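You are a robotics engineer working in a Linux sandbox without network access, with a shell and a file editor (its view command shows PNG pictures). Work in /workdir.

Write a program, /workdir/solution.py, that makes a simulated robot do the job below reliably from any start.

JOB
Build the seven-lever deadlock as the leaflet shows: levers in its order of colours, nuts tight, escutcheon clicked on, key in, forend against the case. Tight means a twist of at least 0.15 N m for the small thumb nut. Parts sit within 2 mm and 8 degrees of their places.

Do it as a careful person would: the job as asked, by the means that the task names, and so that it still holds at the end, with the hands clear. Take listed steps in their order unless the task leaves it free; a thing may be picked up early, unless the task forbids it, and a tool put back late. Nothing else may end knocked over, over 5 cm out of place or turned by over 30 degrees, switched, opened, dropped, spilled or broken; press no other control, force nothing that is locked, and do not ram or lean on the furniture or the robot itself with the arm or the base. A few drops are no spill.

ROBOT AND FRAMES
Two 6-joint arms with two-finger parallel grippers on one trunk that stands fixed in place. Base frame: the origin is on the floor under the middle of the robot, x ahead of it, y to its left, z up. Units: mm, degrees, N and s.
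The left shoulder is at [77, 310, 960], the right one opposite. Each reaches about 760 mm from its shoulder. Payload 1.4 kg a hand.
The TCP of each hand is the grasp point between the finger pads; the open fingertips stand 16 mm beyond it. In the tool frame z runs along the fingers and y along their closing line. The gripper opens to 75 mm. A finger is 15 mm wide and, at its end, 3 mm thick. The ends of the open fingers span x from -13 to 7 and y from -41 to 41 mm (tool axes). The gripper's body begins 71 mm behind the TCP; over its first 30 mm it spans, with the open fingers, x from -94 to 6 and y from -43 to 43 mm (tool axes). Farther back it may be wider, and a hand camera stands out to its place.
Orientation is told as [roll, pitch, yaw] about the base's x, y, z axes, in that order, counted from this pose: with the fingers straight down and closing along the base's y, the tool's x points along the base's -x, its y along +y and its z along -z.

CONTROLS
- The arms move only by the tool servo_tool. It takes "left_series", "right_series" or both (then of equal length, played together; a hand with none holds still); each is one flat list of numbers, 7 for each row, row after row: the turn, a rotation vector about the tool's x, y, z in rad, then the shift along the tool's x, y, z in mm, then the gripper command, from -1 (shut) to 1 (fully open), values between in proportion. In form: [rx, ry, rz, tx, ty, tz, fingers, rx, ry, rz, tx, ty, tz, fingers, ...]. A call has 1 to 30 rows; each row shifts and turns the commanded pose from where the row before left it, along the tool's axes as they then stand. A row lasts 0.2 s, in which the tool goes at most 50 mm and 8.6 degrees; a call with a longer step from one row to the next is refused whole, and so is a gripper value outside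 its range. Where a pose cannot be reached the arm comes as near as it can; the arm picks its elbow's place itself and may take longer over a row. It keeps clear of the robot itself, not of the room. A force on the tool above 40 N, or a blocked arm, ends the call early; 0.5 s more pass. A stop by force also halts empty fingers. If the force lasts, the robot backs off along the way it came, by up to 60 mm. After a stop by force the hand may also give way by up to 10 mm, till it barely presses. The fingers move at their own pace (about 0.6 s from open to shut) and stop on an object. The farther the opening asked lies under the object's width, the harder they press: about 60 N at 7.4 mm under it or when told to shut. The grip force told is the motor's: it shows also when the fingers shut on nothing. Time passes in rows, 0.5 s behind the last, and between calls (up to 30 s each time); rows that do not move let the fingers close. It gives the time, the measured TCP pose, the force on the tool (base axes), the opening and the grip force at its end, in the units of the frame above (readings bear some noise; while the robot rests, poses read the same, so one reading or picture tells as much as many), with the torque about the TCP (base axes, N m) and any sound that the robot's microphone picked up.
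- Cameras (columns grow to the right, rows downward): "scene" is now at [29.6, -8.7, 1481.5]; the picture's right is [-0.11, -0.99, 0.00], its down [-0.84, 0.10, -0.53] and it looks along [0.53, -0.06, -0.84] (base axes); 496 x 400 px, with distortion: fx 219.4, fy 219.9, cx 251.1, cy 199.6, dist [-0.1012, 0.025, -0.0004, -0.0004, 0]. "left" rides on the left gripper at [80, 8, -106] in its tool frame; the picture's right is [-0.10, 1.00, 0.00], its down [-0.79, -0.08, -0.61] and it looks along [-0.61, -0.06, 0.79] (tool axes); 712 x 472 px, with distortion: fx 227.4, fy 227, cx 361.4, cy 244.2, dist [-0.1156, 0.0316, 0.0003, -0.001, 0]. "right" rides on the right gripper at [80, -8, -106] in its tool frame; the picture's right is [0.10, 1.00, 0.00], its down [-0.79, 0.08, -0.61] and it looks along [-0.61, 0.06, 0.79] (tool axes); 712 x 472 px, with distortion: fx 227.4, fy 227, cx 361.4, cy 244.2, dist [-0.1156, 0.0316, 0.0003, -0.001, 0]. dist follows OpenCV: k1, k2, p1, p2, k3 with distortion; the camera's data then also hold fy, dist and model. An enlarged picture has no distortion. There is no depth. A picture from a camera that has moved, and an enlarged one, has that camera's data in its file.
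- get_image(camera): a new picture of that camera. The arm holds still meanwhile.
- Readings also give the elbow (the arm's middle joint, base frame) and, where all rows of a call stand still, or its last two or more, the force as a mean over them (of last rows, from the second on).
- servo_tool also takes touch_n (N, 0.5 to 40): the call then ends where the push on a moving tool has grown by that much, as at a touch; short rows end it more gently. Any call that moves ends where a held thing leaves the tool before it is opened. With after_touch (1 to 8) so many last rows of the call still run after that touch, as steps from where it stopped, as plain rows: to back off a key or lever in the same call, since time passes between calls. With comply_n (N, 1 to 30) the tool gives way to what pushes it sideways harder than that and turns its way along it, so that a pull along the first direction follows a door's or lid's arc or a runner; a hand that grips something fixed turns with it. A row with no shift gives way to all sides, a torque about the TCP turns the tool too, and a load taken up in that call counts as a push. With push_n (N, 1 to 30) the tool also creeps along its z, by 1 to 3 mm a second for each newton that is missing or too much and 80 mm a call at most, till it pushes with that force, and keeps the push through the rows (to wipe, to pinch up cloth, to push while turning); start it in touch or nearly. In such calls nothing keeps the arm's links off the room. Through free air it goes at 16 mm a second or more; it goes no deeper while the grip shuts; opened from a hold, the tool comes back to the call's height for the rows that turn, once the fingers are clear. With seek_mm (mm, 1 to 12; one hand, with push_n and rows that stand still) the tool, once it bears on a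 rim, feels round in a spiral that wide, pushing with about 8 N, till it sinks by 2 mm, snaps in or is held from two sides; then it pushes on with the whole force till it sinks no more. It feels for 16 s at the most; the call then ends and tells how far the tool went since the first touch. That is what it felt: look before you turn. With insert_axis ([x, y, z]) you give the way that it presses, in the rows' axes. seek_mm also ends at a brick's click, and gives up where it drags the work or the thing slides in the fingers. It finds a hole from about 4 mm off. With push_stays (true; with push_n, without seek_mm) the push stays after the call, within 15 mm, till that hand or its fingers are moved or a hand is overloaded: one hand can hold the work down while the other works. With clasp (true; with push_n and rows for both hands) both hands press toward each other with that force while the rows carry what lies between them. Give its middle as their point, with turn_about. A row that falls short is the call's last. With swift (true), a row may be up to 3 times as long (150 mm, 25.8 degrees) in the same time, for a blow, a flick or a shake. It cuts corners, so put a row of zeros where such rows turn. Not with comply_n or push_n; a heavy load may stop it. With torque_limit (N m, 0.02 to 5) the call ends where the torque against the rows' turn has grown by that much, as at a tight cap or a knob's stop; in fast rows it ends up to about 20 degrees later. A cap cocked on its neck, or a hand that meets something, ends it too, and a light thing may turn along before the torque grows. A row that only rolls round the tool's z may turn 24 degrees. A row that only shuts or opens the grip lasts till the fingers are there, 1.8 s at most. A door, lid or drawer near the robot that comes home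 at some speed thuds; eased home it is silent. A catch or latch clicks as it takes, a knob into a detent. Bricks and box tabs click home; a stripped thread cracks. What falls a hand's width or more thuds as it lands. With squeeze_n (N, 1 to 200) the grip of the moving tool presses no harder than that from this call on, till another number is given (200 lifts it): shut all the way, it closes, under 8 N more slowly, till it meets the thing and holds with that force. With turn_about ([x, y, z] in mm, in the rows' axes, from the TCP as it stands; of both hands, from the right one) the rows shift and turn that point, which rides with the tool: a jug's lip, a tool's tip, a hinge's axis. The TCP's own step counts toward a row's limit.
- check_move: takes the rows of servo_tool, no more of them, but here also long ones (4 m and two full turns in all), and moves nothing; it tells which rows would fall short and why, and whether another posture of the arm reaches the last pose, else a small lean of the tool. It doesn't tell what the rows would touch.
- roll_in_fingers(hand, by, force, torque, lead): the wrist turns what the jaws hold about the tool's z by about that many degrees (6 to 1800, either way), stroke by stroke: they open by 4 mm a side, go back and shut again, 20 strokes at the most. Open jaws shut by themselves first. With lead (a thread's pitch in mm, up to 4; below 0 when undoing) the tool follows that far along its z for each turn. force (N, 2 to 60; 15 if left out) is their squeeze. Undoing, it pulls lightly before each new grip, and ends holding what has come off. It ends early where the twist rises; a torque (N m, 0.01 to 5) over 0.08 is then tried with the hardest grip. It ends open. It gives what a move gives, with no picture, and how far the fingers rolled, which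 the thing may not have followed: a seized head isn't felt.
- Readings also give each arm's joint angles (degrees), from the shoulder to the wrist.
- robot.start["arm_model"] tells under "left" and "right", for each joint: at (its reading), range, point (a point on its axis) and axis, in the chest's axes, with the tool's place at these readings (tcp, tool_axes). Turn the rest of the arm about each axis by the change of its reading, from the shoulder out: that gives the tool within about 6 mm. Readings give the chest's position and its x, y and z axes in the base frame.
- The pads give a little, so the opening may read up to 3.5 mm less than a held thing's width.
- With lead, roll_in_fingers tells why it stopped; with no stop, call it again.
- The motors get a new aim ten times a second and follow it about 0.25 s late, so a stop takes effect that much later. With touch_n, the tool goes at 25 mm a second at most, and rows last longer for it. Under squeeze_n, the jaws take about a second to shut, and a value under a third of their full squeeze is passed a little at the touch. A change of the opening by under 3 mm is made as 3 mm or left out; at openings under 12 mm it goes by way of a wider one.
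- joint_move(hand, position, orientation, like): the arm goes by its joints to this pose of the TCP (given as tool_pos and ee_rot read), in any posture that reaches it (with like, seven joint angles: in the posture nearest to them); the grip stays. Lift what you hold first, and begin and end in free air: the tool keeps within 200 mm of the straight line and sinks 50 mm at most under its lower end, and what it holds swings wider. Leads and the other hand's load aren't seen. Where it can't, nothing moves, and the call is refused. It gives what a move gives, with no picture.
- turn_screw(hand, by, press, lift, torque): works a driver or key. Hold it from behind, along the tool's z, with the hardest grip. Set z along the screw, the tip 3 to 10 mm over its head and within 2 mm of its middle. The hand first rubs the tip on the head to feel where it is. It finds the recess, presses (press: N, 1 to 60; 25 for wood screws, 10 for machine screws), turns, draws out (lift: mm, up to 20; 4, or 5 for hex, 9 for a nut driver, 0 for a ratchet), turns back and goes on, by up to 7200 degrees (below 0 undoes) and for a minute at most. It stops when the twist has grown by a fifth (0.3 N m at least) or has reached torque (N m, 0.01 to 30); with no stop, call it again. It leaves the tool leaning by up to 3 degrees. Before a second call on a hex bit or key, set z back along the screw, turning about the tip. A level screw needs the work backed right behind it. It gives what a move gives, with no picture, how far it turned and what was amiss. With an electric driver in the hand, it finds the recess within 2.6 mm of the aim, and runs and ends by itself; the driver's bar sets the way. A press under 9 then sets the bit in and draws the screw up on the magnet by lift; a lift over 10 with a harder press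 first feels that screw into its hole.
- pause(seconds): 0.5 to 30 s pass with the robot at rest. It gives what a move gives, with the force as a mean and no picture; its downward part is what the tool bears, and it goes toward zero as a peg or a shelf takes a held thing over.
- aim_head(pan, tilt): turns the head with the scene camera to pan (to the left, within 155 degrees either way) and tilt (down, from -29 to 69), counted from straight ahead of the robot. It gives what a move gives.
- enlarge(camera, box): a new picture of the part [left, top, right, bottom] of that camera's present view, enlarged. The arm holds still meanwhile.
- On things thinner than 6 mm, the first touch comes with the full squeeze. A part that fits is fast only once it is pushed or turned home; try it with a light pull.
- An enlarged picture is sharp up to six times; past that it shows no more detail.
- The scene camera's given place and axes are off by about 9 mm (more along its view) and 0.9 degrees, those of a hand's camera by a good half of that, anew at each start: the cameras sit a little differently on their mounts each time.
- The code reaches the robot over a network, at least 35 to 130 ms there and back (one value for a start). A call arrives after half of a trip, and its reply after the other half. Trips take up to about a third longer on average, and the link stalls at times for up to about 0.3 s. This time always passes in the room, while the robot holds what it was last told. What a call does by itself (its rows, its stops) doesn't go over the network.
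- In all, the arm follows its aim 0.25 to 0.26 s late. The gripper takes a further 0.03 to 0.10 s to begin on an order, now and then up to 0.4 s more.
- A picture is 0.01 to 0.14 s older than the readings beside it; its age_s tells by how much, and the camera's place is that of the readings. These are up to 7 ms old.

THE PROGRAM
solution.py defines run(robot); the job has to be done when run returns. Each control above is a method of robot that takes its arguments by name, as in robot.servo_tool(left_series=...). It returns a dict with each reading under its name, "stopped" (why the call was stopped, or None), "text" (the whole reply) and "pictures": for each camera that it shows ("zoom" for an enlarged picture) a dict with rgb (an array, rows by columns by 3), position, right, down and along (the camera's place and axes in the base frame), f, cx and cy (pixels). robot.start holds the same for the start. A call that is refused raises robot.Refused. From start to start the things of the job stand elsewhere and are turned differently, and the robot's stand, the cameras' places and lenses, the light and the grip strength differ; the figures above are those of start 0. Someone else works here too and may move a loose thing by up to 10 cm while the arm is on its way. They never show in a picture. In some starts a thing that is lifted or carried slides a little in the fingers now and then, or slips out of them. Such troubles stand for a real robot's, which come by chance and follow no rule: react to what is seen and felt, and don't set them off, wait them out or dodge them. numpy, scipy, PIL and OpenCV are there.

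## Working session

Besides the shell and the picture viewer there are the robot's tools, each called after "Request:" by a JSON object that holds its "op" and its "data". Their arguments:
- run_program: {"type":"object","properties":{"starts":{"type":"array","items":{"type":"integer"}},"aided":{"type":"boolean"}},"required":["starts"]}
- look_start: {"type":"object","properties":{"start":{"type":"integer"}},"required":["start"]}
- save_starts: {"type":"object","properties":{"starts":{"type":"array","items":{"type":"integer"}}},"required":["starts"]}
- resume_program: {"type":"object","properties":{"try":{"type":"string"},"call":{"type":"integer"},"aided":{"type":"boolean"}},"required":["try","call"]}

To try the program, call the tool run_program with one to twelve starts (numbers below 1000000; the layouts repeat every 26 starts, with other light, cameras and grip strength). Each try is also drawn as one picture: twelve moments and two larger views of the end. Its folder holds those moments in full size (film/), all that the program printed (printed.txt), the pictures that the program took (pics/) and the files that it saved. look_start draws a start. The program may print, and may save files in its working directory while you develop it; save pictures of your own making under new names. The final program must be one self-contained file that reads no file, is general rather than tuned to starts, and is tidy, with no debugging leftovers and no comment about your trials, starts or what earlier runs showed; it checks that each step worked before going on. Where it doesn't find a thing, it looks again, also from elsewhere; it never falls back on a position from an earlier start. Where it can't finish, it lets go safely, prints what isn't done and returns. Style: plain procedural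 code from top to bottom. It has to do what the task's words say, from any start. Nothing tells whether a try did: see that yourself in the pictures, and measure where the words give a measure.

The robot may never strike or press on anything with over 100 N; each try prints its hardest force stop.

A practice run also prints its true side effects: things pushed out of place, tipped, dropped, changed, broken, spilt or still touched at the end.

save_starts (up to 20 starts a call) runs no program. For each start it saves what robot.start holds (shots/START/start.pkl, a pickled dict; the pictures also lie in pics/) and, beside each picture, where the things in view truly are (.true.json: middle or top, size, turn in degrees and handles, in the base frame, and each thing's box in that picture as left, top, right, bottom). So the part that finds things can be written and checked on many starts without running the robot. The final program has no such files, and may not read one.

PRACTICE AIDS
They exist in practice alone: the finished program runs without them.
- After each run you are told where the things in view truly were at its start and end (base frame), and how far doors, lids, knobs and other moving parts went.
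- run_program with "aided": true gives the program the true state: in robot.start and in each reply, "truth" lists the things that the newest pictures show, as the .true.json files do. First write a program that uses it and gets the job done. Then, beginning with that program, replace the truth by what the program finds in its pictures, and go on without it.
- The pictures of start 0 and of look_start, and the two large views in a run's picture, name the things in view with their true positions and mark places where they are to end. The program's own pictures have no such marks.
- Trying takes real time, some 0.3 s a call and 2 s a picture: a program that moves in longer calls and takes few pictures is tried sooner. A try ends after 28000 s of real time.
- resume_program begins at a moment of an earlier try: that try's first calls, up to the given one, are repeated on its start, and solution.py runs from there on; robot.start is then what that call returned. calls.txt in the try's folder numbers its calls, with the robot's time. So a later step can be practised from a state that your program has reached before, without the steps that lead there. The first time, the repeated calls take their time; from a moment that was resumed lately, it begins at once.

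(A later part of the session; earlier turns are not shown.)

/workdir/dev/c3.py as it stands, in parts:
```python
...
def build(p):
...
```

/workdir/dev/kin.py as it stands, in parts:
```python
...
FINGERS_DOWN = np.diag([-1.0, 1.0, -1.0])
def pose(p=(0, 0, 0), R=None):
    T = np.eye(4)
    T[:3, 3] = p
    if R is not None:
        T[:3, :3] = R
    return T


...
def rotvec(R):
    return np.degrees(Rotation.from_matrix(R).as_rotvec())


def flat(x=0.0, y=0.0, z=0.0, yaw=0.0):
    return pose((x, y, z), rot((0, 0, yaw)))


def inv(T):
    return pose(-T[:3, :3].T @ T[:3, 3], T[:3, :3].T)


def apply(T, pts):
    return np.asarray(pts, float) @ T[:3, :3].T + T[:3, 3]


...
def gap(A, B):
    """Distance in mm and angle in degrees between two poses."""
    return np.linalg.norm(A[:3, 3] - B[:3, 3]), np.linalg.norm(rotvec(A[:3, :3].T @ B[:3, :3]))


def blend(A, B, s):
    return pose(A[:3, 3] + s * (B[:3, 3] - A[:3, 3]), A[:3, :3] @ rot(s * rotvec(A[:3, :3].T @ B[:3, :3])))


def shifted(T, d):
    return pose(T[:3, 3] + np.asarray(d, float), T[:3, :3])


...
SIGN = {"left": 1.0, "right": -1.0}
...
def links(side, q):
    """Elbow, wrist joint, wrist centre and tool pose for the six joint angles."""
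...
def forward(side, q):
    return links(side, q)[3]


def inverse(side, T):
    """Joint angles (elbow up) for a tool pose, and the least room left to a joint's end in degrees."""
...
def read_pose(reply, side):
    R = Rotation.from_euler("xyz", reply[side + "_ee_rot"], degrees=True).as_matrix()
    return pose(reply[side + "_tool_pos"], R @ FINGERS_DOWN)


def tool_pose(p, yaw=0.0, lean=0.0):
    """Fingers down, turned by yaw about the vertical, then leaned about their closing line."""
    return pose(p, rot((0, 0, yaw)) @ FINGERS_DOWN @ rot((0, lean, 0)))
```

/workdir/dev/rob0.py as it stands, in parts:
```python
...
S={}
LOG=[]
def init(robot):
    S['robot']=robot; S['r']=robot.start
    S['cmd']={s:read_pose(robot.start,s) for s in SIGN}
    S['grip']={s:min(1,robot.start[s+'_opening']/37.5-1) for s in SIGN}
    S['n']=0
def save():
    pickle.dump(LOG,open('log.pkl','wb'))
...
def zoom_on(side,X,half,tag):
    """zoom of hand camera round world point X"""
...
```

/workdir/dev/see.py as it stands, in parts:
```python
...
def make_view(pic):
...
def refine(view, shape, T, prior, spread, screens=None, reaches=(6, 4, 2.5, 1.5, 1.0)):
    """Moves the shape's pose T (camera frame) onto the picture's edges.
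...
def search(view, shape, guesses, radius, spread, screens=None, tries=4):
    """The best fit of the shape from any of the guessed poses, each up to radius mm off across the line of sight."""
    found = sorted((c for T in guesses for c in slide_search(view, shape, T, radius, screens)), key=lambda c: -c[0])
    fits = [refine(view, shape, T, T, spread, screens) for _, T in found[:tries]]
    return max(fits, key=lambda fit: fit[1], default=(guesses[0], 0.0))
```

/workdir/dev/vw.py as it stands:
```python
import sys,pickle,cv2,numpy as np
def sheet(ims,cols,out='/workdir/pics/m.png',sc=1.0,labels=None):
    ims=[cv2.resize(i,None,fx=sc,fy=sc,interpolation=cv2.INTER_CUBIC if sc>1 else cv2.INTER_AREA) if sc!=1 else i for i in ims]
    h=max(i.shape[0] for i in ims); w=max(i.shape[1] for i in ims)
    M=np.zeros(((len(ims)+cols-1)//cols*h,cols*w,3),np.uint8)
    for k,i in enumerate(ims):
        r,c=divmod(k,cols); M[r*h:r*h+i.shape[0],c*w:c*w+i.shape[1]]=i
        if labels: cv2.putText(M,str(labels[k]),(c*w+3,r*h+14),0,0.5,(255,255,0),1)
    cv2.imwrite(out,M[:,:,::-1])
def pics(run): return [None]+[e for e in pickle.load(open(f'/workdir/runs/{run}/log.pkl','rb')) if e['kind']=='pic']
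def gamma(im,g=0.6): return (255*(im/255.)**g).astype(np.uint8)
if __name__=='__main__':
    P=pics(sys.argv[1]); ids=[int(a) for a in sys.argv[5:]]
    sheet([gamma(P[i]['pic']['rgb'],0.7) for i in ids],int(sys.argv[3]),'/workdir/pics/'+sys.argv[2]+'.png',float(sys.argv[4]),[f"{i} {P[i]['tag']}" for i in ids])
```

View /workdir/pics/m.png

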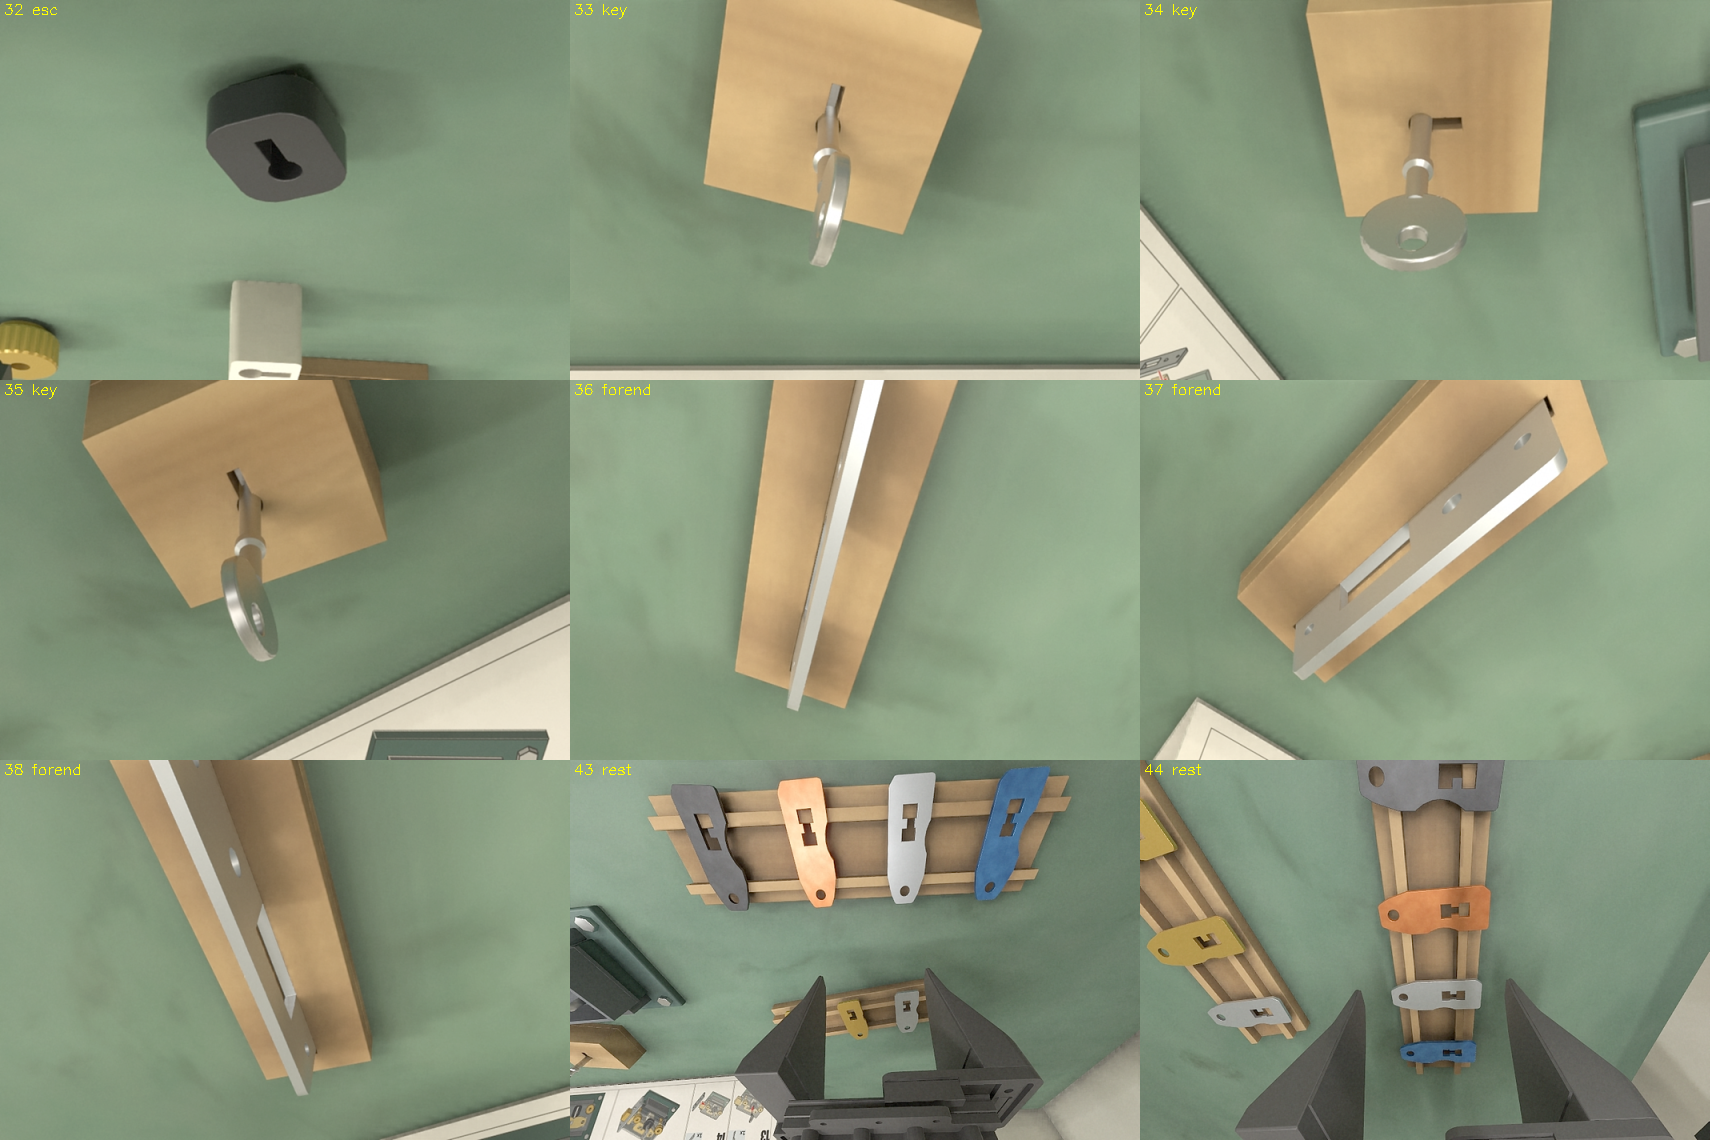

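```bash
cd /workdir && cat > dev/k1.py <<'E'
import sys; sys.path.insert(0,'/workdir/dev')
from dbg import *
import pickle
from scipy.optimize import least_squares
par,Ts=pickle.load(open('/workdir/dev/case3.pkl','rb'))
P=pics('006_start4'); Q=pics('007_start4')
E=[P[i] for i in pickle.load(open('/workdir/dev/caseT.pkl','rb'))]+[Q[i] for i in list(range(19,29))+[46,47,48,49,50]]
D=[]
for e,T in zip(E,Ts):
    s=e['cam']; q=np.delete(e['r'][s+'_joint angles'],2); v=make_view(e['pic'])
    D.append((s,q,inv(read_pose(e['r'],s))@v['pose'],T))
print(D[0][2],D[3][2],D[8][2])
def sag(s,q):
    el,jo,ce,T=links(s,q); a=np.radians(-SIGN[s]*q[0]); u=np.array([np.cos(a),np.sin(a),0]); sh=np.array([60,300*SIGN[s],960])+20*u
    g=apply(T,(0,0,-100))
    ax4=np.cross([-u[1],u[0],0],(ce-jo)/74)
    return np.array([0,(0.5*(el-sh)+0.5*(jo-sh)+(g-sh))@u/500,((g-el)+0.5*(jo-el))@u/500,(g-jo)@u/200,-SIGN[s]*np.cross(g-ce,(0,0,-1))@ax4/200,0])
def res(x,use_sag,show=False):
    W=flat(x[0],x[1],740,x[2]); r=[]
    for s,q,M,T in D:
        k=3+(s=='right')*12; dq=x[k:k+6]; dm=x[k+6:k+12]
        C=forward(s,q+dq+use_sag*x[27:33]*sag(s,q))@M@pose(dm[3:],rot(dm[:3]))
        X=C@T; e=np.r_[X[:3,3]+X[:3,:3]@(0,0,40)-apply(W,(0,0,40)),rotvec(X[:3,:3]@W[:3,:3].T)]
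        if show: print(s,q,e)
        r+=list(e/[1,1,1,.4,.4,.4])
    return np.r_[r,x[3:27]/np.tile([1.5]*6+[.6]*3+[4]*3,2),x[27:]/1.0]
for u in(0,1):
    x=least_squares(res,np.r_[437,-3,-90,np.zeros(30)],args=(u,)).x; r=res(x,u,u)
    print(x[:3],x[3:15],x[15:27],x[27:],np.sqrt((r[:-30].reshape(-1,6)**2).mean(0))*[1,1,1,.4,.4,.4],sep='\n')
E
python3 dev/k1.py
```

```text
[[   0.1    -0.79   -0.61   80.28]
 [   1.      0.08    0.06   -8.41]
 [   0.     -0.61    0.79 -105.66]
 [   0.      0.      0.      1.  ]] [[  -0.1    -0.79   -0.61   79.5 ]
 [   1.     -0.08   -0.06    8.18]
 [  -0.     -0.61    0.79 -107.58]
 [   0.      0.      0.      1.  ]] [[   0.1    -0.79   -0.61   80.73]
 [   1.      0.08    0.06   -8.01]
 [   0.     -0.61    0.79 -105.72]
 [   0.      0.      0.      1.  ]]
[443.85  -3.84 -89.8 ]
[ 0.32  0.06 -0.3  -1.5   1.81  0.69 -0.01 -0.37 -0.18 -4.09 -0.63 -0.79]
[-0.14 -0.33  0.46 -2.16  0.61  2.96 -0.27 -0.52 -0.08  4.25  1.7   5.33]
[0. 0. 0. 0. 0. 0.]
[0.45 0.77 0.64 0.23 0.21 0.14]
right [41.3 35.6 91.4 26.1 87.  -2.3] [-0.05  1.28  0.09  0.2   0.01  0.16]
right [ 53.5  62.4  44.   72.4  98.2 -81.3] [ 0.77 -0.01  0.69 -0.23  0.09  0.2 ]
right [ 55.9  33.2 104.7  15.1 120.8  49.1] [-0.14  0.39  0.02  0.1   0.31 -0.25]
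left [ 39.8  55.5  55.   69.   89.9 -49.9] [-0.26 -0.27  0.21 -0.13 -0.09 -0.16]
left [35.3 48.3 67.2 54.3 88.3 -9.9] [0.83 1.77 0.15 0.2  0.46 0.16]
left [ 24.   34.4  96.   36.5  63.  -63.4] [ 0.44  0.49  0.09  0.02  0.06 -0.01]
right [ 39.9  41.   75.6  47.7 102.4  38.6] [ 0.23 -0.7  -0.08  0.29  0.14 -0.01]
right [ 42.9  63.5  38.5  77.8  90.3 -43.9] [ 0.19  0.43  0.37  0.36 -0.05  0.18]
right [ 29.6  33.6  93.1  34.8  65.  -53.5] [ 0.19 -0.8  -0.61  0.36 -0.03 -0.19]
right [38.1 43.6 71.1 48.9 88.6 -4. ] [-1.    0.8   0.75  0.08  0.43  0.14]
right [ 49.7  51.5  61.   67.3  99.7 -81.7] [0.08 0.29 0.02 0.34 0.12 0.22]
right [ 33.1  51.9  57.7  72.3  70.2 -99.2] [-0.59 -0.61 -0.06  0.19 -0.23  0.1 ]
right [33.1 51.7 58.  68.7 89.6 75.8] [-0.35 -0.87 -1.34 -0.32 -0.01 -0.14]
right [ 52.1  26.1 110.8  16.4 121.9  48. ] [ 0.23  0.01  0.25  0.21  0.26 -0.15]
right [ 22.9  21.4 132.6 -16.1  57.8 -31.3] [ 0.42 -0.72 -0.6   0.16 -0.02 -0.07]
right [ 58.1  47.8  78.2  53.6 119.9 -88.2] [ 0.    0.27  0.17 -0.41 -0.2   0.04]
left [39.  56.4 48.9 64.5 88.8 -5.4] [-0.36 -0.44 -0.12  0.03 -0.24 -0.05]
left [ 44.3  66.2  31.6  79.4  92.8 -41.1] [ 0.08 -0.14 -0.16 -0.07 -0.12 -0.17]
left [ 33.   24.3 117.4   1.1  74.3 -17.2] [-0.65 -1.2   0.28 -0.2   0.03 -0.07]
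left [37.3 40.3 77.9 47.9 99.4 71.4] [-0.3  -0.02  0.18 -0.01  0.18 -0.01]
left [ 28.6  34.2  95.   37.9  77.7 117.6] [ 0.23  0.06 -0.56 -0.01  0.02  0.07]
[443.22  -3.73 -89.8 ]
[ 0.37 -0.6  -0.07 -1.44  1.9   0.74 -0.08 -0.4  -0.21 -4.13 -0.86 -0.73]
[-0.08 -0.88  0.6  -2.11  0.59  3.01 -0.33 -0.56 -0.1   4.27  1.77  5.08]
[-0.    0.41 -0.21  0.33 -0.42  0.  ]
[0.44 0.71 0.46 0.22 0.2  0.14]
```

```bash
cd /workdir && cat > dev/d2.py <<'E'
import sys; sys.path.insert(0,'/workdir/dev')
from dbg import *
import c3,pickle,glob
par,Ts=pickle.load(open('/workdir/dev/case3.pkl','rb'))
par.update(dd=4.5,dl=9,dtip=2.5,dtap=2)
sh=c3.build(par)
L=[e for e in pickle.load(open('/workdir/runs/006_start4/log.pkl','rb')) if e['kind']=='pic' and e['tag']=='dyn']
v=make_view(L[0]['pic']); T,s=search(v,sh,[inv(v['pose'])@flat(437,-3,740,-90)],30,[3,3,3,10,10,10]); W0=v['pose']@T
for i in (3,4,5,14,15,28,29,30,31,33):
    v=make_view(L[i]['pic']); out=[]
    for a in(0,-0.9):
        W=W0@pose(R=rot((a,-0.35*a,0))); G=inv(v['pose'])@W
        T,s=search(v,sh,[G],4,[2,2,2,5,5,5]); out+=[round(s,3),rotvec((inv(W0)@v['pose']@T)[:3,:3])]
    M=inv(read_pose(L[i]['r'],'left'))@v['pose']
    print(i,out,L[i]['box'].__class__ and np.round(L[i]['box']),round(v['f'],1),v['c'],M[:3,3],L[i]['r']['left_joint angles'])
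for s in range(0,20,3):
    r=pickle.load(open(f'/workdir/shots/{s}/start.pkl','rb')); print(r['chest position'],r['chest axes'][0],[np.abs(inverse(k,read_pose(r,k))[0]-np.delete(r[k+'_joint angles'],2)).max().round(2) for k in SIGN],(inv(read_pose(r,'left'))@pose(r['pictures']['left']['position']))[:3,3],r['pictures']['left']['f'],r['pictures']['left']['cx'])
E
python3 dev/d2.py
```

```text
3 [np.float64(0.605), array([-0.64,  0.19,  0.11]), np.float64(0.604), array([-0.65,  0.21,  0.11])] [242.  88. 499. 260.] 574.3 [329.8 435.4] [  79.72    7.84 -107.47] [36.0, 46.9, 0.0, 70.7, 53.0, 88.2, -9.2]
4 [np.float64(0.611), array([-0.66,  0.28,  0.12]), np.float64(0.61), array([-0.67,  0.22,  0.11])] [243.  88. 501. 260.] 573.8 [324.1 435.4] [  79.21    8.06 -107.49] [36.1, 46.9, 0.0, 70.7, 53.0, 88.2, -9.0]
5 [np.float64(0.606), array([-0.62,  0.27,  0.34]), np.float64(0.613), array([-0.63,  0.27,  0.34])] [240.  88. 498. 260.] 574.6 [332.7 435.4] [  79.6     7.68 -107.42] [35.8, 46.9, 0.0, 70.8, 52.8, 88.2, -9.1]
14 [np.float64(0.605), array([-0.8 ,  0.34,  0.34]), np.float64(0.607), array([-0.82,  0.32,  0.34])] [229.  83. 490. 257.] 567.8 [360.2 443.7] [  79.46    7.94 -107.65] [35.1, 47.7, 0.0, 69.2, 53.3, 88.2, -9.8]
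15 [np.float64(0.611), array([-0.8 ,  0.32,  0.23]), np.float64(0.611), array([-0.82,  0.36,  0.24])] [232.  81. 493. 255.] 567.1 [352.9 446.5] [  79.63    8.88 -107.81] [35.4, 47.7, 0.0, 68.9, 53.7, 88.2, -9.7]
28 [np.float64(0.635), array([-0.91,  0.35,  0.1 ]), np.float64(0.63), array([-0.91,  0.28,  0.09])] [224.  69. 496. 251.] 540.7 [361.3 460.1] [  79.59    7.82 -107.6 ] [35.4, 50.1, 0.0, 65.1, 55.1, 88.2, -9.6]
29 [np.float64(0.615), array([-0.87,  0.34,  0.17]), np.float64(0.616), array([-0.88,  0.37,  0.18])] [223.  70. 494. 250.] 541.1 [365.4 460.2] [  79.39    7.52 -107.36] [35.3, 50.0, 0.0, 65.1, 55.1, 88.2, -9.6]
30 [np.float64(0.612), array([ 0.01, -0.04,  0.14]), np.float64(0.624), array([-0.9 ,  0.31,  0.22])] [224.  71. 495. 252.] 543.0 [362.6 456.8] [  79.26    7.73 -107.49] [35.3, 50.1, 0.0, 65.2, 55.1, 88.2, -9.6]
31 [np.float64(0.631), array([-0.94,  0.47,  0.1 ]), np.float64(0.635), array([-0.95,  0.41,  0.1 ])] [223.  67. 499. 251.] 530.8 [358.4 460.5] [  79.52    7.84 -107.6 ] [35.5, 50.1, 0.0, 65.4, 54.4, 88.2, -9.4]
33 [np.float64(0.608), array([-0.83,  0.4 ,  0.28]), np.float64(0.607), array([-0.83,  0.45,  0.3 ])] [223.  74. 498. 258.] 533.4 [358.4 441.8] [  79.17    7.94 -107.57] [35.3, 50.1, 0.0, 66.4, 53.9, 88.2, -9.6]
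[-0.0, -0.1, 960.0] [1.0, -0.0002, 0.0] [np.float64(0.06), np.float64(0.09)] [  79.5     7.83 -107.53] 227.4 361.4
[0.1, 0.0, 960.1] [1.0, -0.0002, 0.0] [np.float64(0.05), np.float64(0.08)] [  79.28    7.94 -107.68] 227.4 361.4
[-0.1, 0.2, 960.0] [1.0, -0.0002, 0.0] [np.float64(0.04), np.float64(0.1)] [  79.5     7.96 -107.56] 227.4 361.4
[0.2, 0.0, 960.1] [1.0, -0.0002, 0.0] [np.float64(0.03), np.float64(0.1)] [  79.2     7.77 -107.57] 227.4 361.4
[0.0, 0.1, 960.1] [1.0, 0.0, 0.0] [np.float64(0.06), np.float64(0.08)] [  79.77    7.76 -107.49] 227.4 361.4
[0.0, 0.0, 960.0] [1.0, 0.0, 0.0] [np.float64(0.05), np.float64(0.06)] [  79.55    7.89 -107.45] 227.4 361.4
[0.0, -0.0, 960.0] [1.0, -0.0002, 0.0] [np.float64(0.1), np.float64(0.13)] [  79.8     8.02 -107.62] 227.4 361.4
```

```bash
cd /workdir && python3 - <<'E'
import sys,pickle; sys.path.insert(0,'dev')
from kin import *
np.set_printoptions(precision=0,suppress=True,linewidth=170)
L=pickle.load(open('runs/007_start4/log.pkl','rb')); n=0
for e in L:
    if e['kind']=='pic': n+=1
    elif 25<=n<=28:
        q=np.delete(e['r']['right_joint angles'],2); qc=inverse('right',e['cmd']['right'])[0]
        t=e['r']['text']
        print(n,e['n'],e['cmd']['right'][:3,3],q-qc,[l for l in t.split('\n') if not l.startswith(('left_','right_','chest','head','time'))],[k for k in e['r'] if not k.startswith(('left_','right_'))] if n==28 else '', np.array(links('right',qc)[:3]).ravel())
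E
```

```text
25 1 [436.  -5. 880.] [-0. -3.  7. -5. -0.  3.] ["right joints allow a turn about the tool's z of: [40.0, -50.0]"]  [ 258. -171. 1111.  470.  -33. 1120.  470.  -33. 1046.]
25 8 [370.  -5. 880.] [ 1.  1. -1.  1.  2.  5.] ["right joints allow a turn about the tool's z of: [70.0, -170.0]"]  [ 132. -210. 1206.  276.  -32. 1101.  297.   -5. 1036.]
25 4 [370.  -5. 838.] [ 1.  1. -1.  1.  2.  4.] ["right joints allow a turn about the tool's z of: [70.0, -170.0]"]  [ 144. -196. 1198.  276.  -32. 1059.  297.   -5.  993.]
26 2 [370.  -5. 880.] [ 1.  1. -0.  1.  2.  4.] ["right joints allow a turn about the tool's z of: [70.0, -170.0]"]  [ 132. -210. 1206.  276.  -32. 1101.  297.   -5. 1036.]
26 11 [408. -82. 880.] [ 1. -3.  5. -6.  3.  5.] ["right joints allow a turn about the tool's z of: [150.0, -80.0]"]  [ 135. -270. 1217.  331. -192. 1079.  374. -175. 1021.]
26 5 [408. -82. 818.] [ 1. -2.  4. -6.  3.  5.] ["right joints allow a turn about the tool's z of: [150.0, -80.0]"]  [ 174. -255. 1203.  331. -192. 1016.  374. -175.  958.]
27 3 [408. -82. 880.] [ 1. -2.  5. -6.  3.  5.] ["right joints allow a turn about the tool's z of: [150.0, -80.0]"]  [ 135. -270. 1217.  331. -192. 1079.  374. -175. 1021.]
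27 16 [401.  15. 880.] [ 0.  1. -2.  2.  0.  4.] ["right joints allow a turn about the tool's z of: [210.0, -20.0]"]  [ 167. -129. 1152.  295.   74. 1076.  296.   76. 1002.]
27 4 [401.  15. 844.] [ 0.  1. -3.  2. -0.  4.] ["right joints allow a turn about the tool's z of: [210.0, -20.0]"]  [ 173. -121. 1142.  295.   74. 1040.  296.   76.  966.]
28 2 [401.  15. 880.] [ 0.  2. -2.  2. -0.  4.] ["right joints allow a turn about the tool's z of: [210.0, -20.0]"] ['stopped', 'text', 'time_s', "right joints allow a turn about the tool's z of", 'chest position', 'chest axes', 'head pan, tilt', 'truth'] [ 167. -129. 1152.  295.   74. 1076.  296.   76. 1002.]
28 22 [326.  26. 880.] [ 14.  11. -15.   7.  32. -95.] ['right hand out of reach, approached as far as the arm can: row 6 (row 6: joint 4 at its end (1 is at the shoulder); short by 3.0 mm and 6.0 degrees)', "right joints allow a turn about the tool's z of: [0.0, -60.0]"] ['stopped', 'text', 'time_s', 'right hand out of reach, approached as far as the arm can', "right joints allow a turn about the tool's z of", 'chest position', 'chest axes', 'head pan, tilt', 'truth'] [ 223. -142. 1124.  405.   32. 1110.  398.   26. 1036.]
28 5 [326.  26. 810.] [ 11.   8. -11.   5.  32. -97.] ["right joints allow a turn about the tool's z of: [180.0, -60.0]"] ['stopped', 'text', 'time_s', "right joints allow a turn about the tool's z of", 'chest position', 'chest axes', 'head pan, tilt', 'truth'] [ 230. -136. 1111.  405.   32. 1040.  398.   26.  967.]
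```

```bash
cd /workdir && cat > dev/e1.py <<'E'
import sys,pickle; sys.path.insert(0,'/workdir/dev')
from kin import *
import rob0
from rob0 import S,LOG,init,save,shot,zoom_on
np.set_printoptions(precision=2,suppress=True,linewidth=170)
AIM={}
def rq(s): return inverse(s,read_pose(S['r'],s))[0]
def send(s,qs,tag='',**kw):
    for i in range(0,len(qs),30):
        out=[];C=forward(s,AIM[s]); q0=rq(s); a0=AIM[s]
        for q in qs[i:i+30]:
            T=forward(s,q); D=inv(C)@T; out+=[*np.radians(rotvec(D[:3,:3])),*D[:3,3],S['grip'][s]]; C=T; AIM[s]=np.array(q)
        r=S['robot'].servo_tool(**{s+'_series':[float(x) for x in out]},**kw); S['r']=r
        LOG.append(dict(kind='move',tag=tag,side=s,aim=AIM[s].copy(),aim0=a0,q0=q0,q=rq(s),kw=kw,n=len(out)//7,r={k:v for k,v in r.items() if k not in('pictures','truth')}))
    return r
def jgo(s,T,tag=''):
    q1=inverse(s,T)[0]; q0=AIM[s]; n=2
    while True:
        qs=[q0+(q1-q0)*(i/n) for i in range(n+1)]; g=np.array([gap(forward(s,a),forward(s,b)) for a,b in zip(qs,qs[1:])]).max(0)
        if g[0]<35 and g[1]<7.5: break
        n+=1
    return send(s,qs[1:],tag)
def jmove(s,T):
    from scipy.spatial.transform import Rotation
    e=Rotation.from_matrix(T[:3,:3]@FINGERS_DOWN).as_euler('xyz',degrees=True)
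    t=S['r']['time_s']
    S['r']=S['robot'].joint_move(hand=s,position=[float(x) for x in T[:3,3]],orientation=[float(x) for x in e]); AIM[s]=inverse(s,T)[0]
    print('joint_move',S['r']['time_s']-t,rq(s)-AIM[s])
def line(s,T,step,tag='',**kw):
    A=forward(s,AIM[s]); n=max(1,int(np.ceil(gap(A,T)[0]/step)))
    return send(s,[inverse(s,blend(A,T,(i+1)/n))[0] for i in range(n)],tag,**kw)
def extra(r): return [l for l in r['text'].split('\n') if not l.startswith(('left_','right_','chest','head','time')) and 'allow a turn' not in l]
def run(robot):
    init(robot); rng=np.random.default_rng(1)
    for s in SIGN: AIM[s]=rq(s)
    s='left'
    jmove(s,read_pose(S['r'],s))
    jgo(s,tool_pose((420,10,900),0,-15)); line(s,tool_pose((420,10,835),0,-15),15)
    W=np.array([.2,.45,.5,.3,.25,.35])
    for mode in range(3):
        for k in range(25):
            q=rq(s); T=forward(s,q); d=rng.normal(size=3); d*=rng.uniform(.7,3)/np.linalg.norm(d)
            d+=0.1*((420,10,835)-T[:3,3])
            g=inverse(s,shifted(T,d))[0]; sg=np.sign(g-q)
            if mode==0: qs=[q+(g-q)*t+sg*W for t in (0,.33,.66,1)]
            if mode==1: qs=[q+sg*W*.5]+[q+sg*W*(.7+.3*t)+(g-q)*t for t in np.arange(1,9)/8]
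            if mode==2: qs=[g+np.array([1.2*W[0]+.2,1,1,.7,.6,.7])*(1-i/12)*(-1)**i*f for i in range(12) for f in (1,1)]+[g]
            send(s,qs,f'fine{mode}'); LOG[-1]['goal']=g
            if k<12: zoom_on(s,(443,-4,775),60,f'dyn{mode}')
    # touch behaviour on the bare table
    S['grip'][s]=-0.5
    line(s,tool_pose((420,10,880),0,-15),20); jgo(s,tool_pose((440,110,880),0,0)); line(s,tool_pose((440,110,775),0,0),20)
    def show(tag,r): print(tag,r['time_s'],'z',r[s+'_tool_pos'],'aim',forward(s,AIM[s])[:3,3],'F',r[s+'_wrist_force'],r['stopped'],extra(r))
    show('above',S['r'])
    for tn in (2,5):
        show(f'touch{tn}',line(s,tool_pose((440,110,735),0,0),2,'touch',touch_n=tn))
        AIM[s]=rq(s); show('hold',send(s,[AIM[s]]*3))
        show('up',line(s,shifted(forward(s,AIM[s]),(0,0,20)),4))
        show('down',line(s,shifted(forward(s,AIM[s]),(0,0,-8)),2)); print(rq(s)-AIM[s])
        show('up',line(s,shifted(forward(s,AIM[s]),(0,0,8)),2)); print(rq(s)-AIM[s])
        jmove(s,tool_pose((440,110,775),0,0))
    for z in (765,760,757,754,751,748,745,740,750,760,775):
        show('plain',line(s,tool_pose((440,110,z),0,0),1.5,'plain')); print('   ',rq(s)-AIM[s])
    line(s,tool_pose((440,110,760),0,0),3)
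    show('push',send(s,[AIM[s]]*10,push_n=8)); show('hold',send(s,[AIM[s]]*3))
    show('up',line(s,shifted(forward(s,AIM[s]),(0,0,20)),4)); print(rq(s)-AIM[s])
    save()
E
cat > solution.py <<'E'
import sys; sys.path.insert(0,'/workdir/dev')
from e1 import run
E
```

```text
(no output)
```

Request:
{"op": "run_program", "data": {"starts": [4], "aided": true}}

```text
start 4: the program ran to its end; ended at 286 s after 144 calls; force stops 0; side effects: none; picture: runs/008_start4/film.png
truly, at the start (base frame, mm): deadlock slide middle [294.0, 26.0, 751.0], turned 102.0 degrees; key guide middle [452.0, -313.0, 751.0], turned 174.0 degrees; deadlock lever middle [365.0, 241.0, 759.0], turned 179.0 degrees; deadlock lever middle [513.0, 305.0, 759.0], turned -177.0 degrees; deadlock lever middle [371.0, 357.0, 759.0], turned 178.0 degrees; deadlock lever middle [526.0, 190.0, 759.0], turned -172.0 degrees; deadlock lever middle [362.0, 183.0, 759.0], turned 174.0 degrees; deadlock lever middle [368.0, 299.0, 759.0], turned 178.0 degrees; deadlock lever middle [520.0, 247.0, 759.0], turned -172.0 degrees; deadlock cover middle [344.0, -174.0, 760.0], turned -121.0 degrees; deadlock key middle [538.0, -81.0, 781.0], turned -104.0 degrees; deadlock forend middle [547.0, -292.0, 763.0], turned -98.0 degrees; small thumb nut middle [262.0, -148.0, 745.0], turned -124.0 degrees; small thumb nut middle [476.0, -383.0, 745.0], turned -64.0 degrees; keyhole escutcheon middle [373.0, -308.0, 746.0], turned -67.0 degrees; cover rest middle [344.0, -174.0, 749.0], turned -121.0 degrees
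truly, at the end (base frame, mm): deadlock slide middle [294.0, 26.0, 751.0], turned 102.0 degrees; key guide middle [452.0, -313.0, 751.0], turned 174.0 degrees; deadlock lever middle [365.0, 241.0, 759.0], turned 179.0 degrees; deadlock lever middle [513.0, 305.0, 759.0], turned -177.0 degrees; deadlock lever middle [371.0, 357.0, 759.0], turned 178.0 degrees; deadlock lever middle [526.0, 190.0, 759.0], turned -172.0 degrees; deadlock lever middle [362.0, 183.0, 759.0], turned 174.0 degrees; deadlock lever middle [368.0, 299.0, 759.0], turned 178.0 degrees; deadlock lever middle [520.0, 247.0, 759.0], turned -172.0 degrees; deadlock cover middle [344.0, -174.0, 760.0], turned -121.0 degrees; deadlock key middle [538.0, -81.0, 781.0], turned -104.0 degrees; deadlock forend middle [547.0, -292.0, 763.0], turned -98.0 degrees; small thumb nut middle [262.0, -148.0, 745.0], turned -124.0 degrees; small thumb nut middle [476.0, -383.0, 745.0], turned -64.0 degrees; keyhole escutcheon middle [373.0, -308.0, 746.0], turned -67.0 degrees; short lever rest middle [520.0, 247.0, 749.0], turned -84.0 degrees
2, -0.9] stopped in row 12 (left hand): the force on the tool changed by as much as was asked; the commanded pose now lies on the row's line, as far along as the tool got ["stopped in row 12 (left hand): the force on the tool changed by as much as was asked; the commanded pose now lies on the row's line, as far along as the tool got"]
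hold 257.7 z [439.9, 110.0, 757.3] aim [439.9 110.  757.4] F [0.0, 0.2, -0.1] None []
up 259.3 z [437.8, 110.8, 773.2] aim [439.9 110.  777.4] F [-0.6, 0.3, -0.2] None []
down 260.6 z [440.4, 109.1, 772.2] aim [439.9 110.  769.4] F [-0.3, -0.3, 0.1] None []
[ 0.08 -0.32 -0.11  0.21 -0.01 -0.02]
up 262.0 z [438.0, 110.7, 774.1] aim [439.9 110.  777.4] F [0.3, -0.4, -0.1] None []
[ 0.01  0.42  0.1   0.01 -0.02  0.01]
joint_move 0.8000000000000114 [ 0.14  0.25 -0.08  0.36  0.2   0.24]
plain 264.7 z [440.3, 109.7, 767.8] aim [440. 110. 765.] F [-1.0, -0.6, 0.4] None []
    [ 0.06 -0.27 -0.2   0.42  0.13  0.16]
plain 266.1 z [441.1, 109.2, 763.1] aim [440. 110. 760.] F [1.0, 0.0, 0.5] None []
    [ 0.09 -0.19 -0.45  0.5   0.17  0.19]
plain 267.0 z [441.6, 109.1, 760.2] aim [440. 110. 757.] F [-1.4, 0.6, -0.2] None []
    [ 0.07 -0.09 -0.66  0.61  0.17  0.17]
plain 268.0 z [441.6, 109.0, 757.8] aim [440. 110. 754.] F [-0.5, -0.5, 0.1] None []
    [ 0.1  -0.25 -0.53  0.54  0.21  0.2 ]
plain 268.9 z [441.5, 108.9, 756.7] aim [440. 110. 751.] F [-1.1, 0.9, 2.8] None []
    [ 0.08 -0.52 -0.48  0.73  0.12  0.18]
plain 269.9 z [441.5, 108.9, 756.7] aim [440. 110. 748.] F [-1.1, 0.8, 2.3] None []
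    [ 0.08 -0.86 -0.57  1.16  0.12  0.18]
plain 270.9 z [441.5, 108.9, 756.5] aim [440. 110. 745.] F [-1.4, 0.6, 3.6] None []
    [ 0.08 -1.19 -0.64  1.55  0.12  0.18]
plain 272.2 z [441.4, 108.8, 756.4] aim [440. 110. 740.] F [-1.9, 0.9, 5.5] None []
    [ 0.1  -1.77 -0.73  2.23  0.12  0.2 ]
plain 274.2 z [441.4, 108.9, 756.8] aim [440. 110. 750.] F [0.6, -0.6, 3.5] None []
    [ 0.09 -0.66 -0.48  0.87  0.12  0.19]
plain 276.2 z [441.3, 109.1, 757.4] aim [440. 110. 760.] F [2.3, -0.6, -0.1] None []
    [ 0.1   0.38 -0.15 -0.46  0.21  0.2 ]
plain 278.7 z [438.0, 110.5, 770.1] aim [440. 110. 775.] F [-0.8, -0.4, -0.3] None []
    [ 0.08  0.76 -0.13  0.08  0.12  0.18]
push 282.9 z [441.4, 108.8, 756.4] aim [440. 110. 760.] F [-3.1, 1.0, 8.0] None []
hold 284.0 z [441.4, 108.8, 756.5] aim [440. 110. 760.] F [-2.3, 1.2, 7.3] None []
up 285.6 z [441.4, 109.1, 757.7] aim [440. 110. 780.] F [0.7, -0.9, 0.9] None []
[ 0.08  2.52  0.63 -3.3   0.17  0.18]
```

```bash
cd /workdir && head -c 2600 runs/008_start4/printed.txt; cat > dev/d3.py <<'E'
import sys; sys.path.insert(0,'/workdir/dev')
from dbg import *
import c3,pickle
par,Ts=pickle.load(open('/workdir/dev/case3.pkl','rb')); par.update(dd=4.5,dl=9,dtip=2.5,dtap=2); sh=c3.build(par)
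L=pickle.load(open('/workdir/runs/008_start4/log.pkl','rb'))
for m in range(3):
    M=[e for e in L if e['tag']==f'fine{m}']
    E=np.array([forward('left',e['q'])[:3,3]-forward('left',e['goal'])[:3,3] for e in M]); Q=np.array([e['q']-e['goal'] for e in M]); sg=np.array([np.sign(e['goal']-e['q0']) for e in M])
    print(m,'xyz mean',E.mean(0),'sd',E.std(0),'\n  q mean',Q.mean(0),'sd',Q.std(0),'overshoot',((Q-Q.mean(0))*sg).mean(0),'rest sd',(Q-sg*((Q-Q.mean(0))*sg).mean(0)).std(0))
W=None;R=[]
for e in L:
    if e['kind']=='move': last=e; continue
    v=make_view(e['pic'])
    if W is None:
        T,s=search(v,sh,[inv(v['pose'])@flat(437,-3,740,-90)],30,[3,3,3,10,10,10]); W0=W=v['pose']@T
    T,s=refine(v,sh,inv(v['pose'])@W0,inv(v['pose'])@W0,[.15,.15,.5,5,5,5]); W=v['pose']@T
    tool=read_pose(e['r'],'left'); true=W0@inv(W)@tool
    R.append(np.r_[int(e['tag'][-1]),true[:3,3]-tool[:3,3],true[:3,3]-forward('left',last['goal'])[:3,3],last['q']-last['aim']])
R=np.array(R)
for m in range(3): print(m,'true-read sd',R[R[:,0]==m,1:4].std(0),'true-goal sd',R[R[:,0]==m,4:7].std(0))
print(R[:24])
E
python3 dev/d3.py
```

```text
joint_move 0.8 [-0.03 -0.    0.   -0.   -0.   -0.03]
above 246.0 z [441.6, 109.5, 777.6] aim [440. 110. 775.] F [-1.3, -0.8, 0.8] None []
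touch2 247.4 z [440.3, 108.2, 774.0] aim [440. 110. 735.] F [3.7, -1.5, -1.0] stopped in row 4 (left hand): the force on the tool changed by as much as was asked; the commanded pose now lies on the row's line, as far along as the tool got ["stopped in row 4 (left hand): the force on the tool changed by as much as was asked; the commanded pose now lies on the row's line, as far along as the tool got"]
hold 248.6 z [439.3, 110.0, 772.3] aim [440.3 108.2 774. ] F [0.8, 0.5, -0.5] None []
up 250.1 z [438.2, 110.5, 788.6] aim [440.3 108.2 794. ] F [-1.0, 0.9, -1.1] None []
down 251.5 z [440.3, 110.1, 786.9] aim [440.3 108.2 786. ] F [3.6, -1.3, -1.3] None []
[-0.25 -0.42  0.56 -0.27 -0.05 -0.05]
up 252.9 z [438.0, 110.6, 788.7] aim [440.3 108.2 794. ] F [0.5, 0.0, -0.5] None []
[-0.16  0.2   0.98 -0.74  0.02  0.04]
joint_move 0.799999999999983 [ 0.25 -0.34 -0.58  0.42  0.11  0.15]
touch5 256.5 z [439.9, 110.0, 757.4] aim [440. 110. 735.] F [0.0, -0.2, -0.9] stopped in row 12 (left hand): the force on the tool changed by as much as was asked; the commanded pose now lies on the row's line, as far along as the tool got ["stopped in row 12 (left hand): the force on the tool changed by as much as was asked; the commanded pose now lies on the row's line, as far along as the tool got"]
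hold 257.7 z [439.9, 110.0, 757.3] aim [439.9 110.  757.4] F [0.0, 0.2, -0.1] None []
up 259.3 z [437.8, 110.8, 773.2] aim [439.9 110.  777.4] F [-0.6, 0.3, -0.2] None []
down 260.6 z [440.4, 109.1, 772.2] aim [439.9 110.  769.4] F [-0.3, -0.3, 0.1] None []
[ 0.08 -0.32 -0.11  0.21 -0.01 -0.02]
up 262.0 z [438.0, 110.7, 774.1] aim [439.9 110.  777.4] F [0.3, -0.4, -0.1] None []
[ 0.01  0.42  0.1   0.01 -0.02  0.01]
joint_move 0.8000000000000114 [ 0.14  0.25 -0.08  0.36  0.2   0.24]
plain 264.7 z [440.3, 109.7, 767.8] aim [440. 110. 765.] F [-1.0, -0.6, 0.4] None []
    [ 0.06 -0.27 -0.2   0.42  0.13  0.16]
plain 266.1 z [441.1, 109.2, 763.1] aim [440. 110. 760.] F [1.0, 0.0, 0.5] None []
    [ 0.09 -0.19 -0.45  0.5   0.17  0.19]
plain 267.0 z [441.6, 109.1, 760.2] aim [440. 110. 757.] F [-1.4, 0.6, -0.2] None []
    [ 0.07 -0.09 -0.66  0.61  0.17  0.17]
plain 268.0 z [441.6, 109.0, 757.8] aim [440. 110. 754.] F [-0.5, -0.5, 0.1] None []
    [ 0.1  -0.25 -0.53  0.54  0.21  0.2 ]
plain 268.9 z [441.5, 108.9, 756.7] aim [440. 110. 751.] F [-1.1, 0.9, 2.8] None []
    [ 0.08 -0.52 -0.48  0.73  0.12  0.18]
plain 269.9 z [441.5, 108.9, 756.7] aim [440. 110 xyz mean [ 0.03  0.16 -0.71] sd [1.1  0.87 1.08] 
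  q mean [-0.03  0.05  0.07 -0.12 -0.06 -0.08] sd [0.08 0.18 0.42 0.28 0.12 0.14] overshoot [0.03 0.08 0.25 0.13 0.05 0.05] rest sd [0.07 0.16 0.33 0.25 0.11 0.13]
1 xyz mean [ 0.48 -0.2  -0.31] sd [0.88 0.86 1.59] 
  q mean [-0.04  0.22 -0.32  0.17 -0.08 -0.06] sd [0.1  0.17 0.4  0.28 0.12 0.16] overshoot [ 0.06 -0.03  0.11  0.02  0.07  0.06] rest sd [0.08 0.17 0.39 0.28 0.1  0.15]
2 xyz mean [ 0.83 -0.47 -0.51] sd [0.77 0.5  1.38] 
  q mean [-0.07  0.59 -0.96  0.61 -0.16  0.01] sd [0.08 0.14 0.42 0.33 0.1  0.08] overshoot [-0.04  0.03 -0.07 -0.09 -0.01 -0.02] rest sd [0.07 0.13 0.41 0.32 0.1  0.08]
0 true-read sd [0.61 0.74 0.15] true-goal sd [1.06 0.96 0.76]
1 true-read sd [0.62 0.73 0.18] true-goal sd [0.98 0.77 1.1 ]
2 true-read sd [0.41 0.38 0.42] true-goal sd [0.88 0.36 1.24]
[[ 0.   -0.    0.   -0.   -0.66  0.89 -2.34  0.17  0.62 -0.26  0.14  0.24  0.17]
 [ 0.    0.05 -0.02  0.19  0.58 -1.04 -0.35  0.27 -0.52  0.77 -0.26  0.29  0.36]
 [ 0.    0.1   0.07  0.14 -0.3   0.72 -0.14  0.12 -0.45  0.55 -0.2   0.11  0.3 ]
 [ 0.    1.16  1.73  0.04  0.29  1.69 -0.5  -0.1   0.53 -0.53  0.45 -0.15 -0.31]
 [ 0.    1.16  1.79  0.15  2.54  1.32  0.44 -0.29 -0.35  0.27  0.21 -0.37 -0.48]
 [ 0.    1.54  1.82 -0.27  1.9   2.29 -0.47 -0.2   0.36  0.7  -0.52 -0.05 -0.37]
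 [ 0.    1.51  1.88 -0.03  1.2   2.77 -0.88 -0.29  0.25  0.05 -0.15 -0.37 -0.55]
 [ 0.    0.73  1.16 -0.13  1.56  1.86 -0.36  0.11  0.35  0.74 -0.63  0.33  0.14]
 [ 0.    0.59  0.76  0.12 -0.13  1.72 -1.55  0.16  0.16  0.42 -0.47  0.22  0.28]
 [ 0.    1.26  1.8   0.19  1.05  2.42 -0.21 -0.24 -0.55  0.78 -0.48 -0.26 -0.39]
 [ 0.    1.82  1.52  0.06  2.16  1.57  0.18 -0.26  0.44 -0.5   0.24 -0.34 -0.42]
 [ 0.    0.4   0.53  0.3  -0.62  2.06 -1.47  0.01  0.4  -0.01  0.04 -0.18 -0.09]
 [ 1.   -0.17  0.52 -0.14 -0.32  1.56 -2.29  0.1   0.77 -0.58  0.41  0.22  0.3 ]
 [ 1.   -0.61 -0.05  0.18  0.17 -0.4   0.74  0.12 -0.27  0.05  0.01  0.13  0.48]
 [ 1.   -0.4   0.17 -0.15  0.05  0.65  0.27  0.12 -0.47  0.43 -0.23  0.23  0.27]
 [ 1.   -0.44  0.32 -0.2  -0.71  0.31 -1.94  0.24  0.8  -0.73  0.46  0.3   0.42]
 [ 1.    0.37  1.27 -0.36 -0.75  1.09 -1.66 -0.09  0.5  -0.3   0.18 -0.23 -0.32]
 [ 1.    0.82  1.69 -0.11  0.25  2.14 -0.18 -0.2  -0.62  0.81 -0.46 -0.27 -0.45]
 [ 1.   -0.21  0.3  -0.28  1.    0.71 -0.22 -0.   -0.19  0.03 -0.03 -0.02 -0.03]
 [ 1.    1.02  2.02 -0.02  1.88  1.57 -0.08 -0.23  0.54 -0.64  0.21 -0.28 -0.4 ]
 [ 1.    1.08  1.79 -0.35  1.6   1.78 -1.48 -0.23  0.9  -1.05  0.68 -0.21 -0.34]
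 [ 1.    0.99  2.03 -0.48  2.46  1.46 -1.11 -0.29 -0.24  0.29 -0.5  -0.35 -0.37]
 [ 1.   -0.36  0.61 -0.37  0.27  1.46 -2.99  0.    0.87 -0.63  0.22  0.02  0.09]
 [ 1.    0.44  1.15 -0.3   1.   -0.23 -0.31 -0.12 -0.28  0.2  -0.3  -0.26 -0.28]]
```

```bash
cd /workdir && cat >> dev/kin.py <<'E'


def jacobian(side, q):
    """Shift (mm) and turn (rad) of the tool, in base axes, for each radian of each joint."""
    T = forward(side, q)
    steps = [forward(side, q + 0.01 * e) for e in np.eye(6)]
    return np.array([np.r_[S[:3, 3] - T[:3, 3], np.radians(rotvec(S[:3, :3] @ T[:3, :3].T))] for S in steps]).T / np.radians(0.01)
E
cat > dev/d4.py <<'E'
import sys; sys.path.insert(0,'/workdir/dev')
from dbg import *
import pickle
import matplotlib; matplotlib.use('Agg'); import matplotlib.pyplot as plt
L=pickle.load(open('/workdir/runs/008_start4/log.pkl','rb'))
M=[e for e in L if e['kind']=='move']
n=[i for i,e in enumerate(M) if e['tag']=='touch'][0]
use=M[:n]+[e for e in M if e['tag']=='plain']
tau=np.array([jacobian('left',e['q']).T@np.r_[np.array(e['r']['left_wrist_force'])/1000,e['r']['left_moment']] for e in use]); lag=np.array([e['q']-e['aim'] for e in use])
fig,ax=plt.subplots(3,6,figsize=(19,10))
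for j in range(6):
    ax[0,j].plot(lag[:,j],tau[:,j],'.'); ax[0,j].set_title(f'tau vs lag {j}')
    for m,c in zip(range(3),'rgb'):
        F=[e for e in M if e['tag']==f'fine{m}']
        ax[1,j].plot([e['aim'][j]-e['q0'][j] for e in F],[e['q'][j]-e['q0'][j] for e in F],c+'.'); ax[1,j].grid(True)
    ax[2,j].plot([e['q'][j]-e['aim'][j] for e in use],'.-')
plt.tight_layout(); plt.savefig('/workdir/pics/m.png',dpi=80)
E
python3 dev/d4.py
```

```text
Traceback (most recent call last):
  File "/workdir/dev/d4.py", line 4, in <module>
    import matplotlib; matplotlib.use('Agg'); import matplotlib.pyplot as plt
    ^^^^^^^^^^^^^^^^^
ModuleNotFoundError: No module named 'matplotlib'
```

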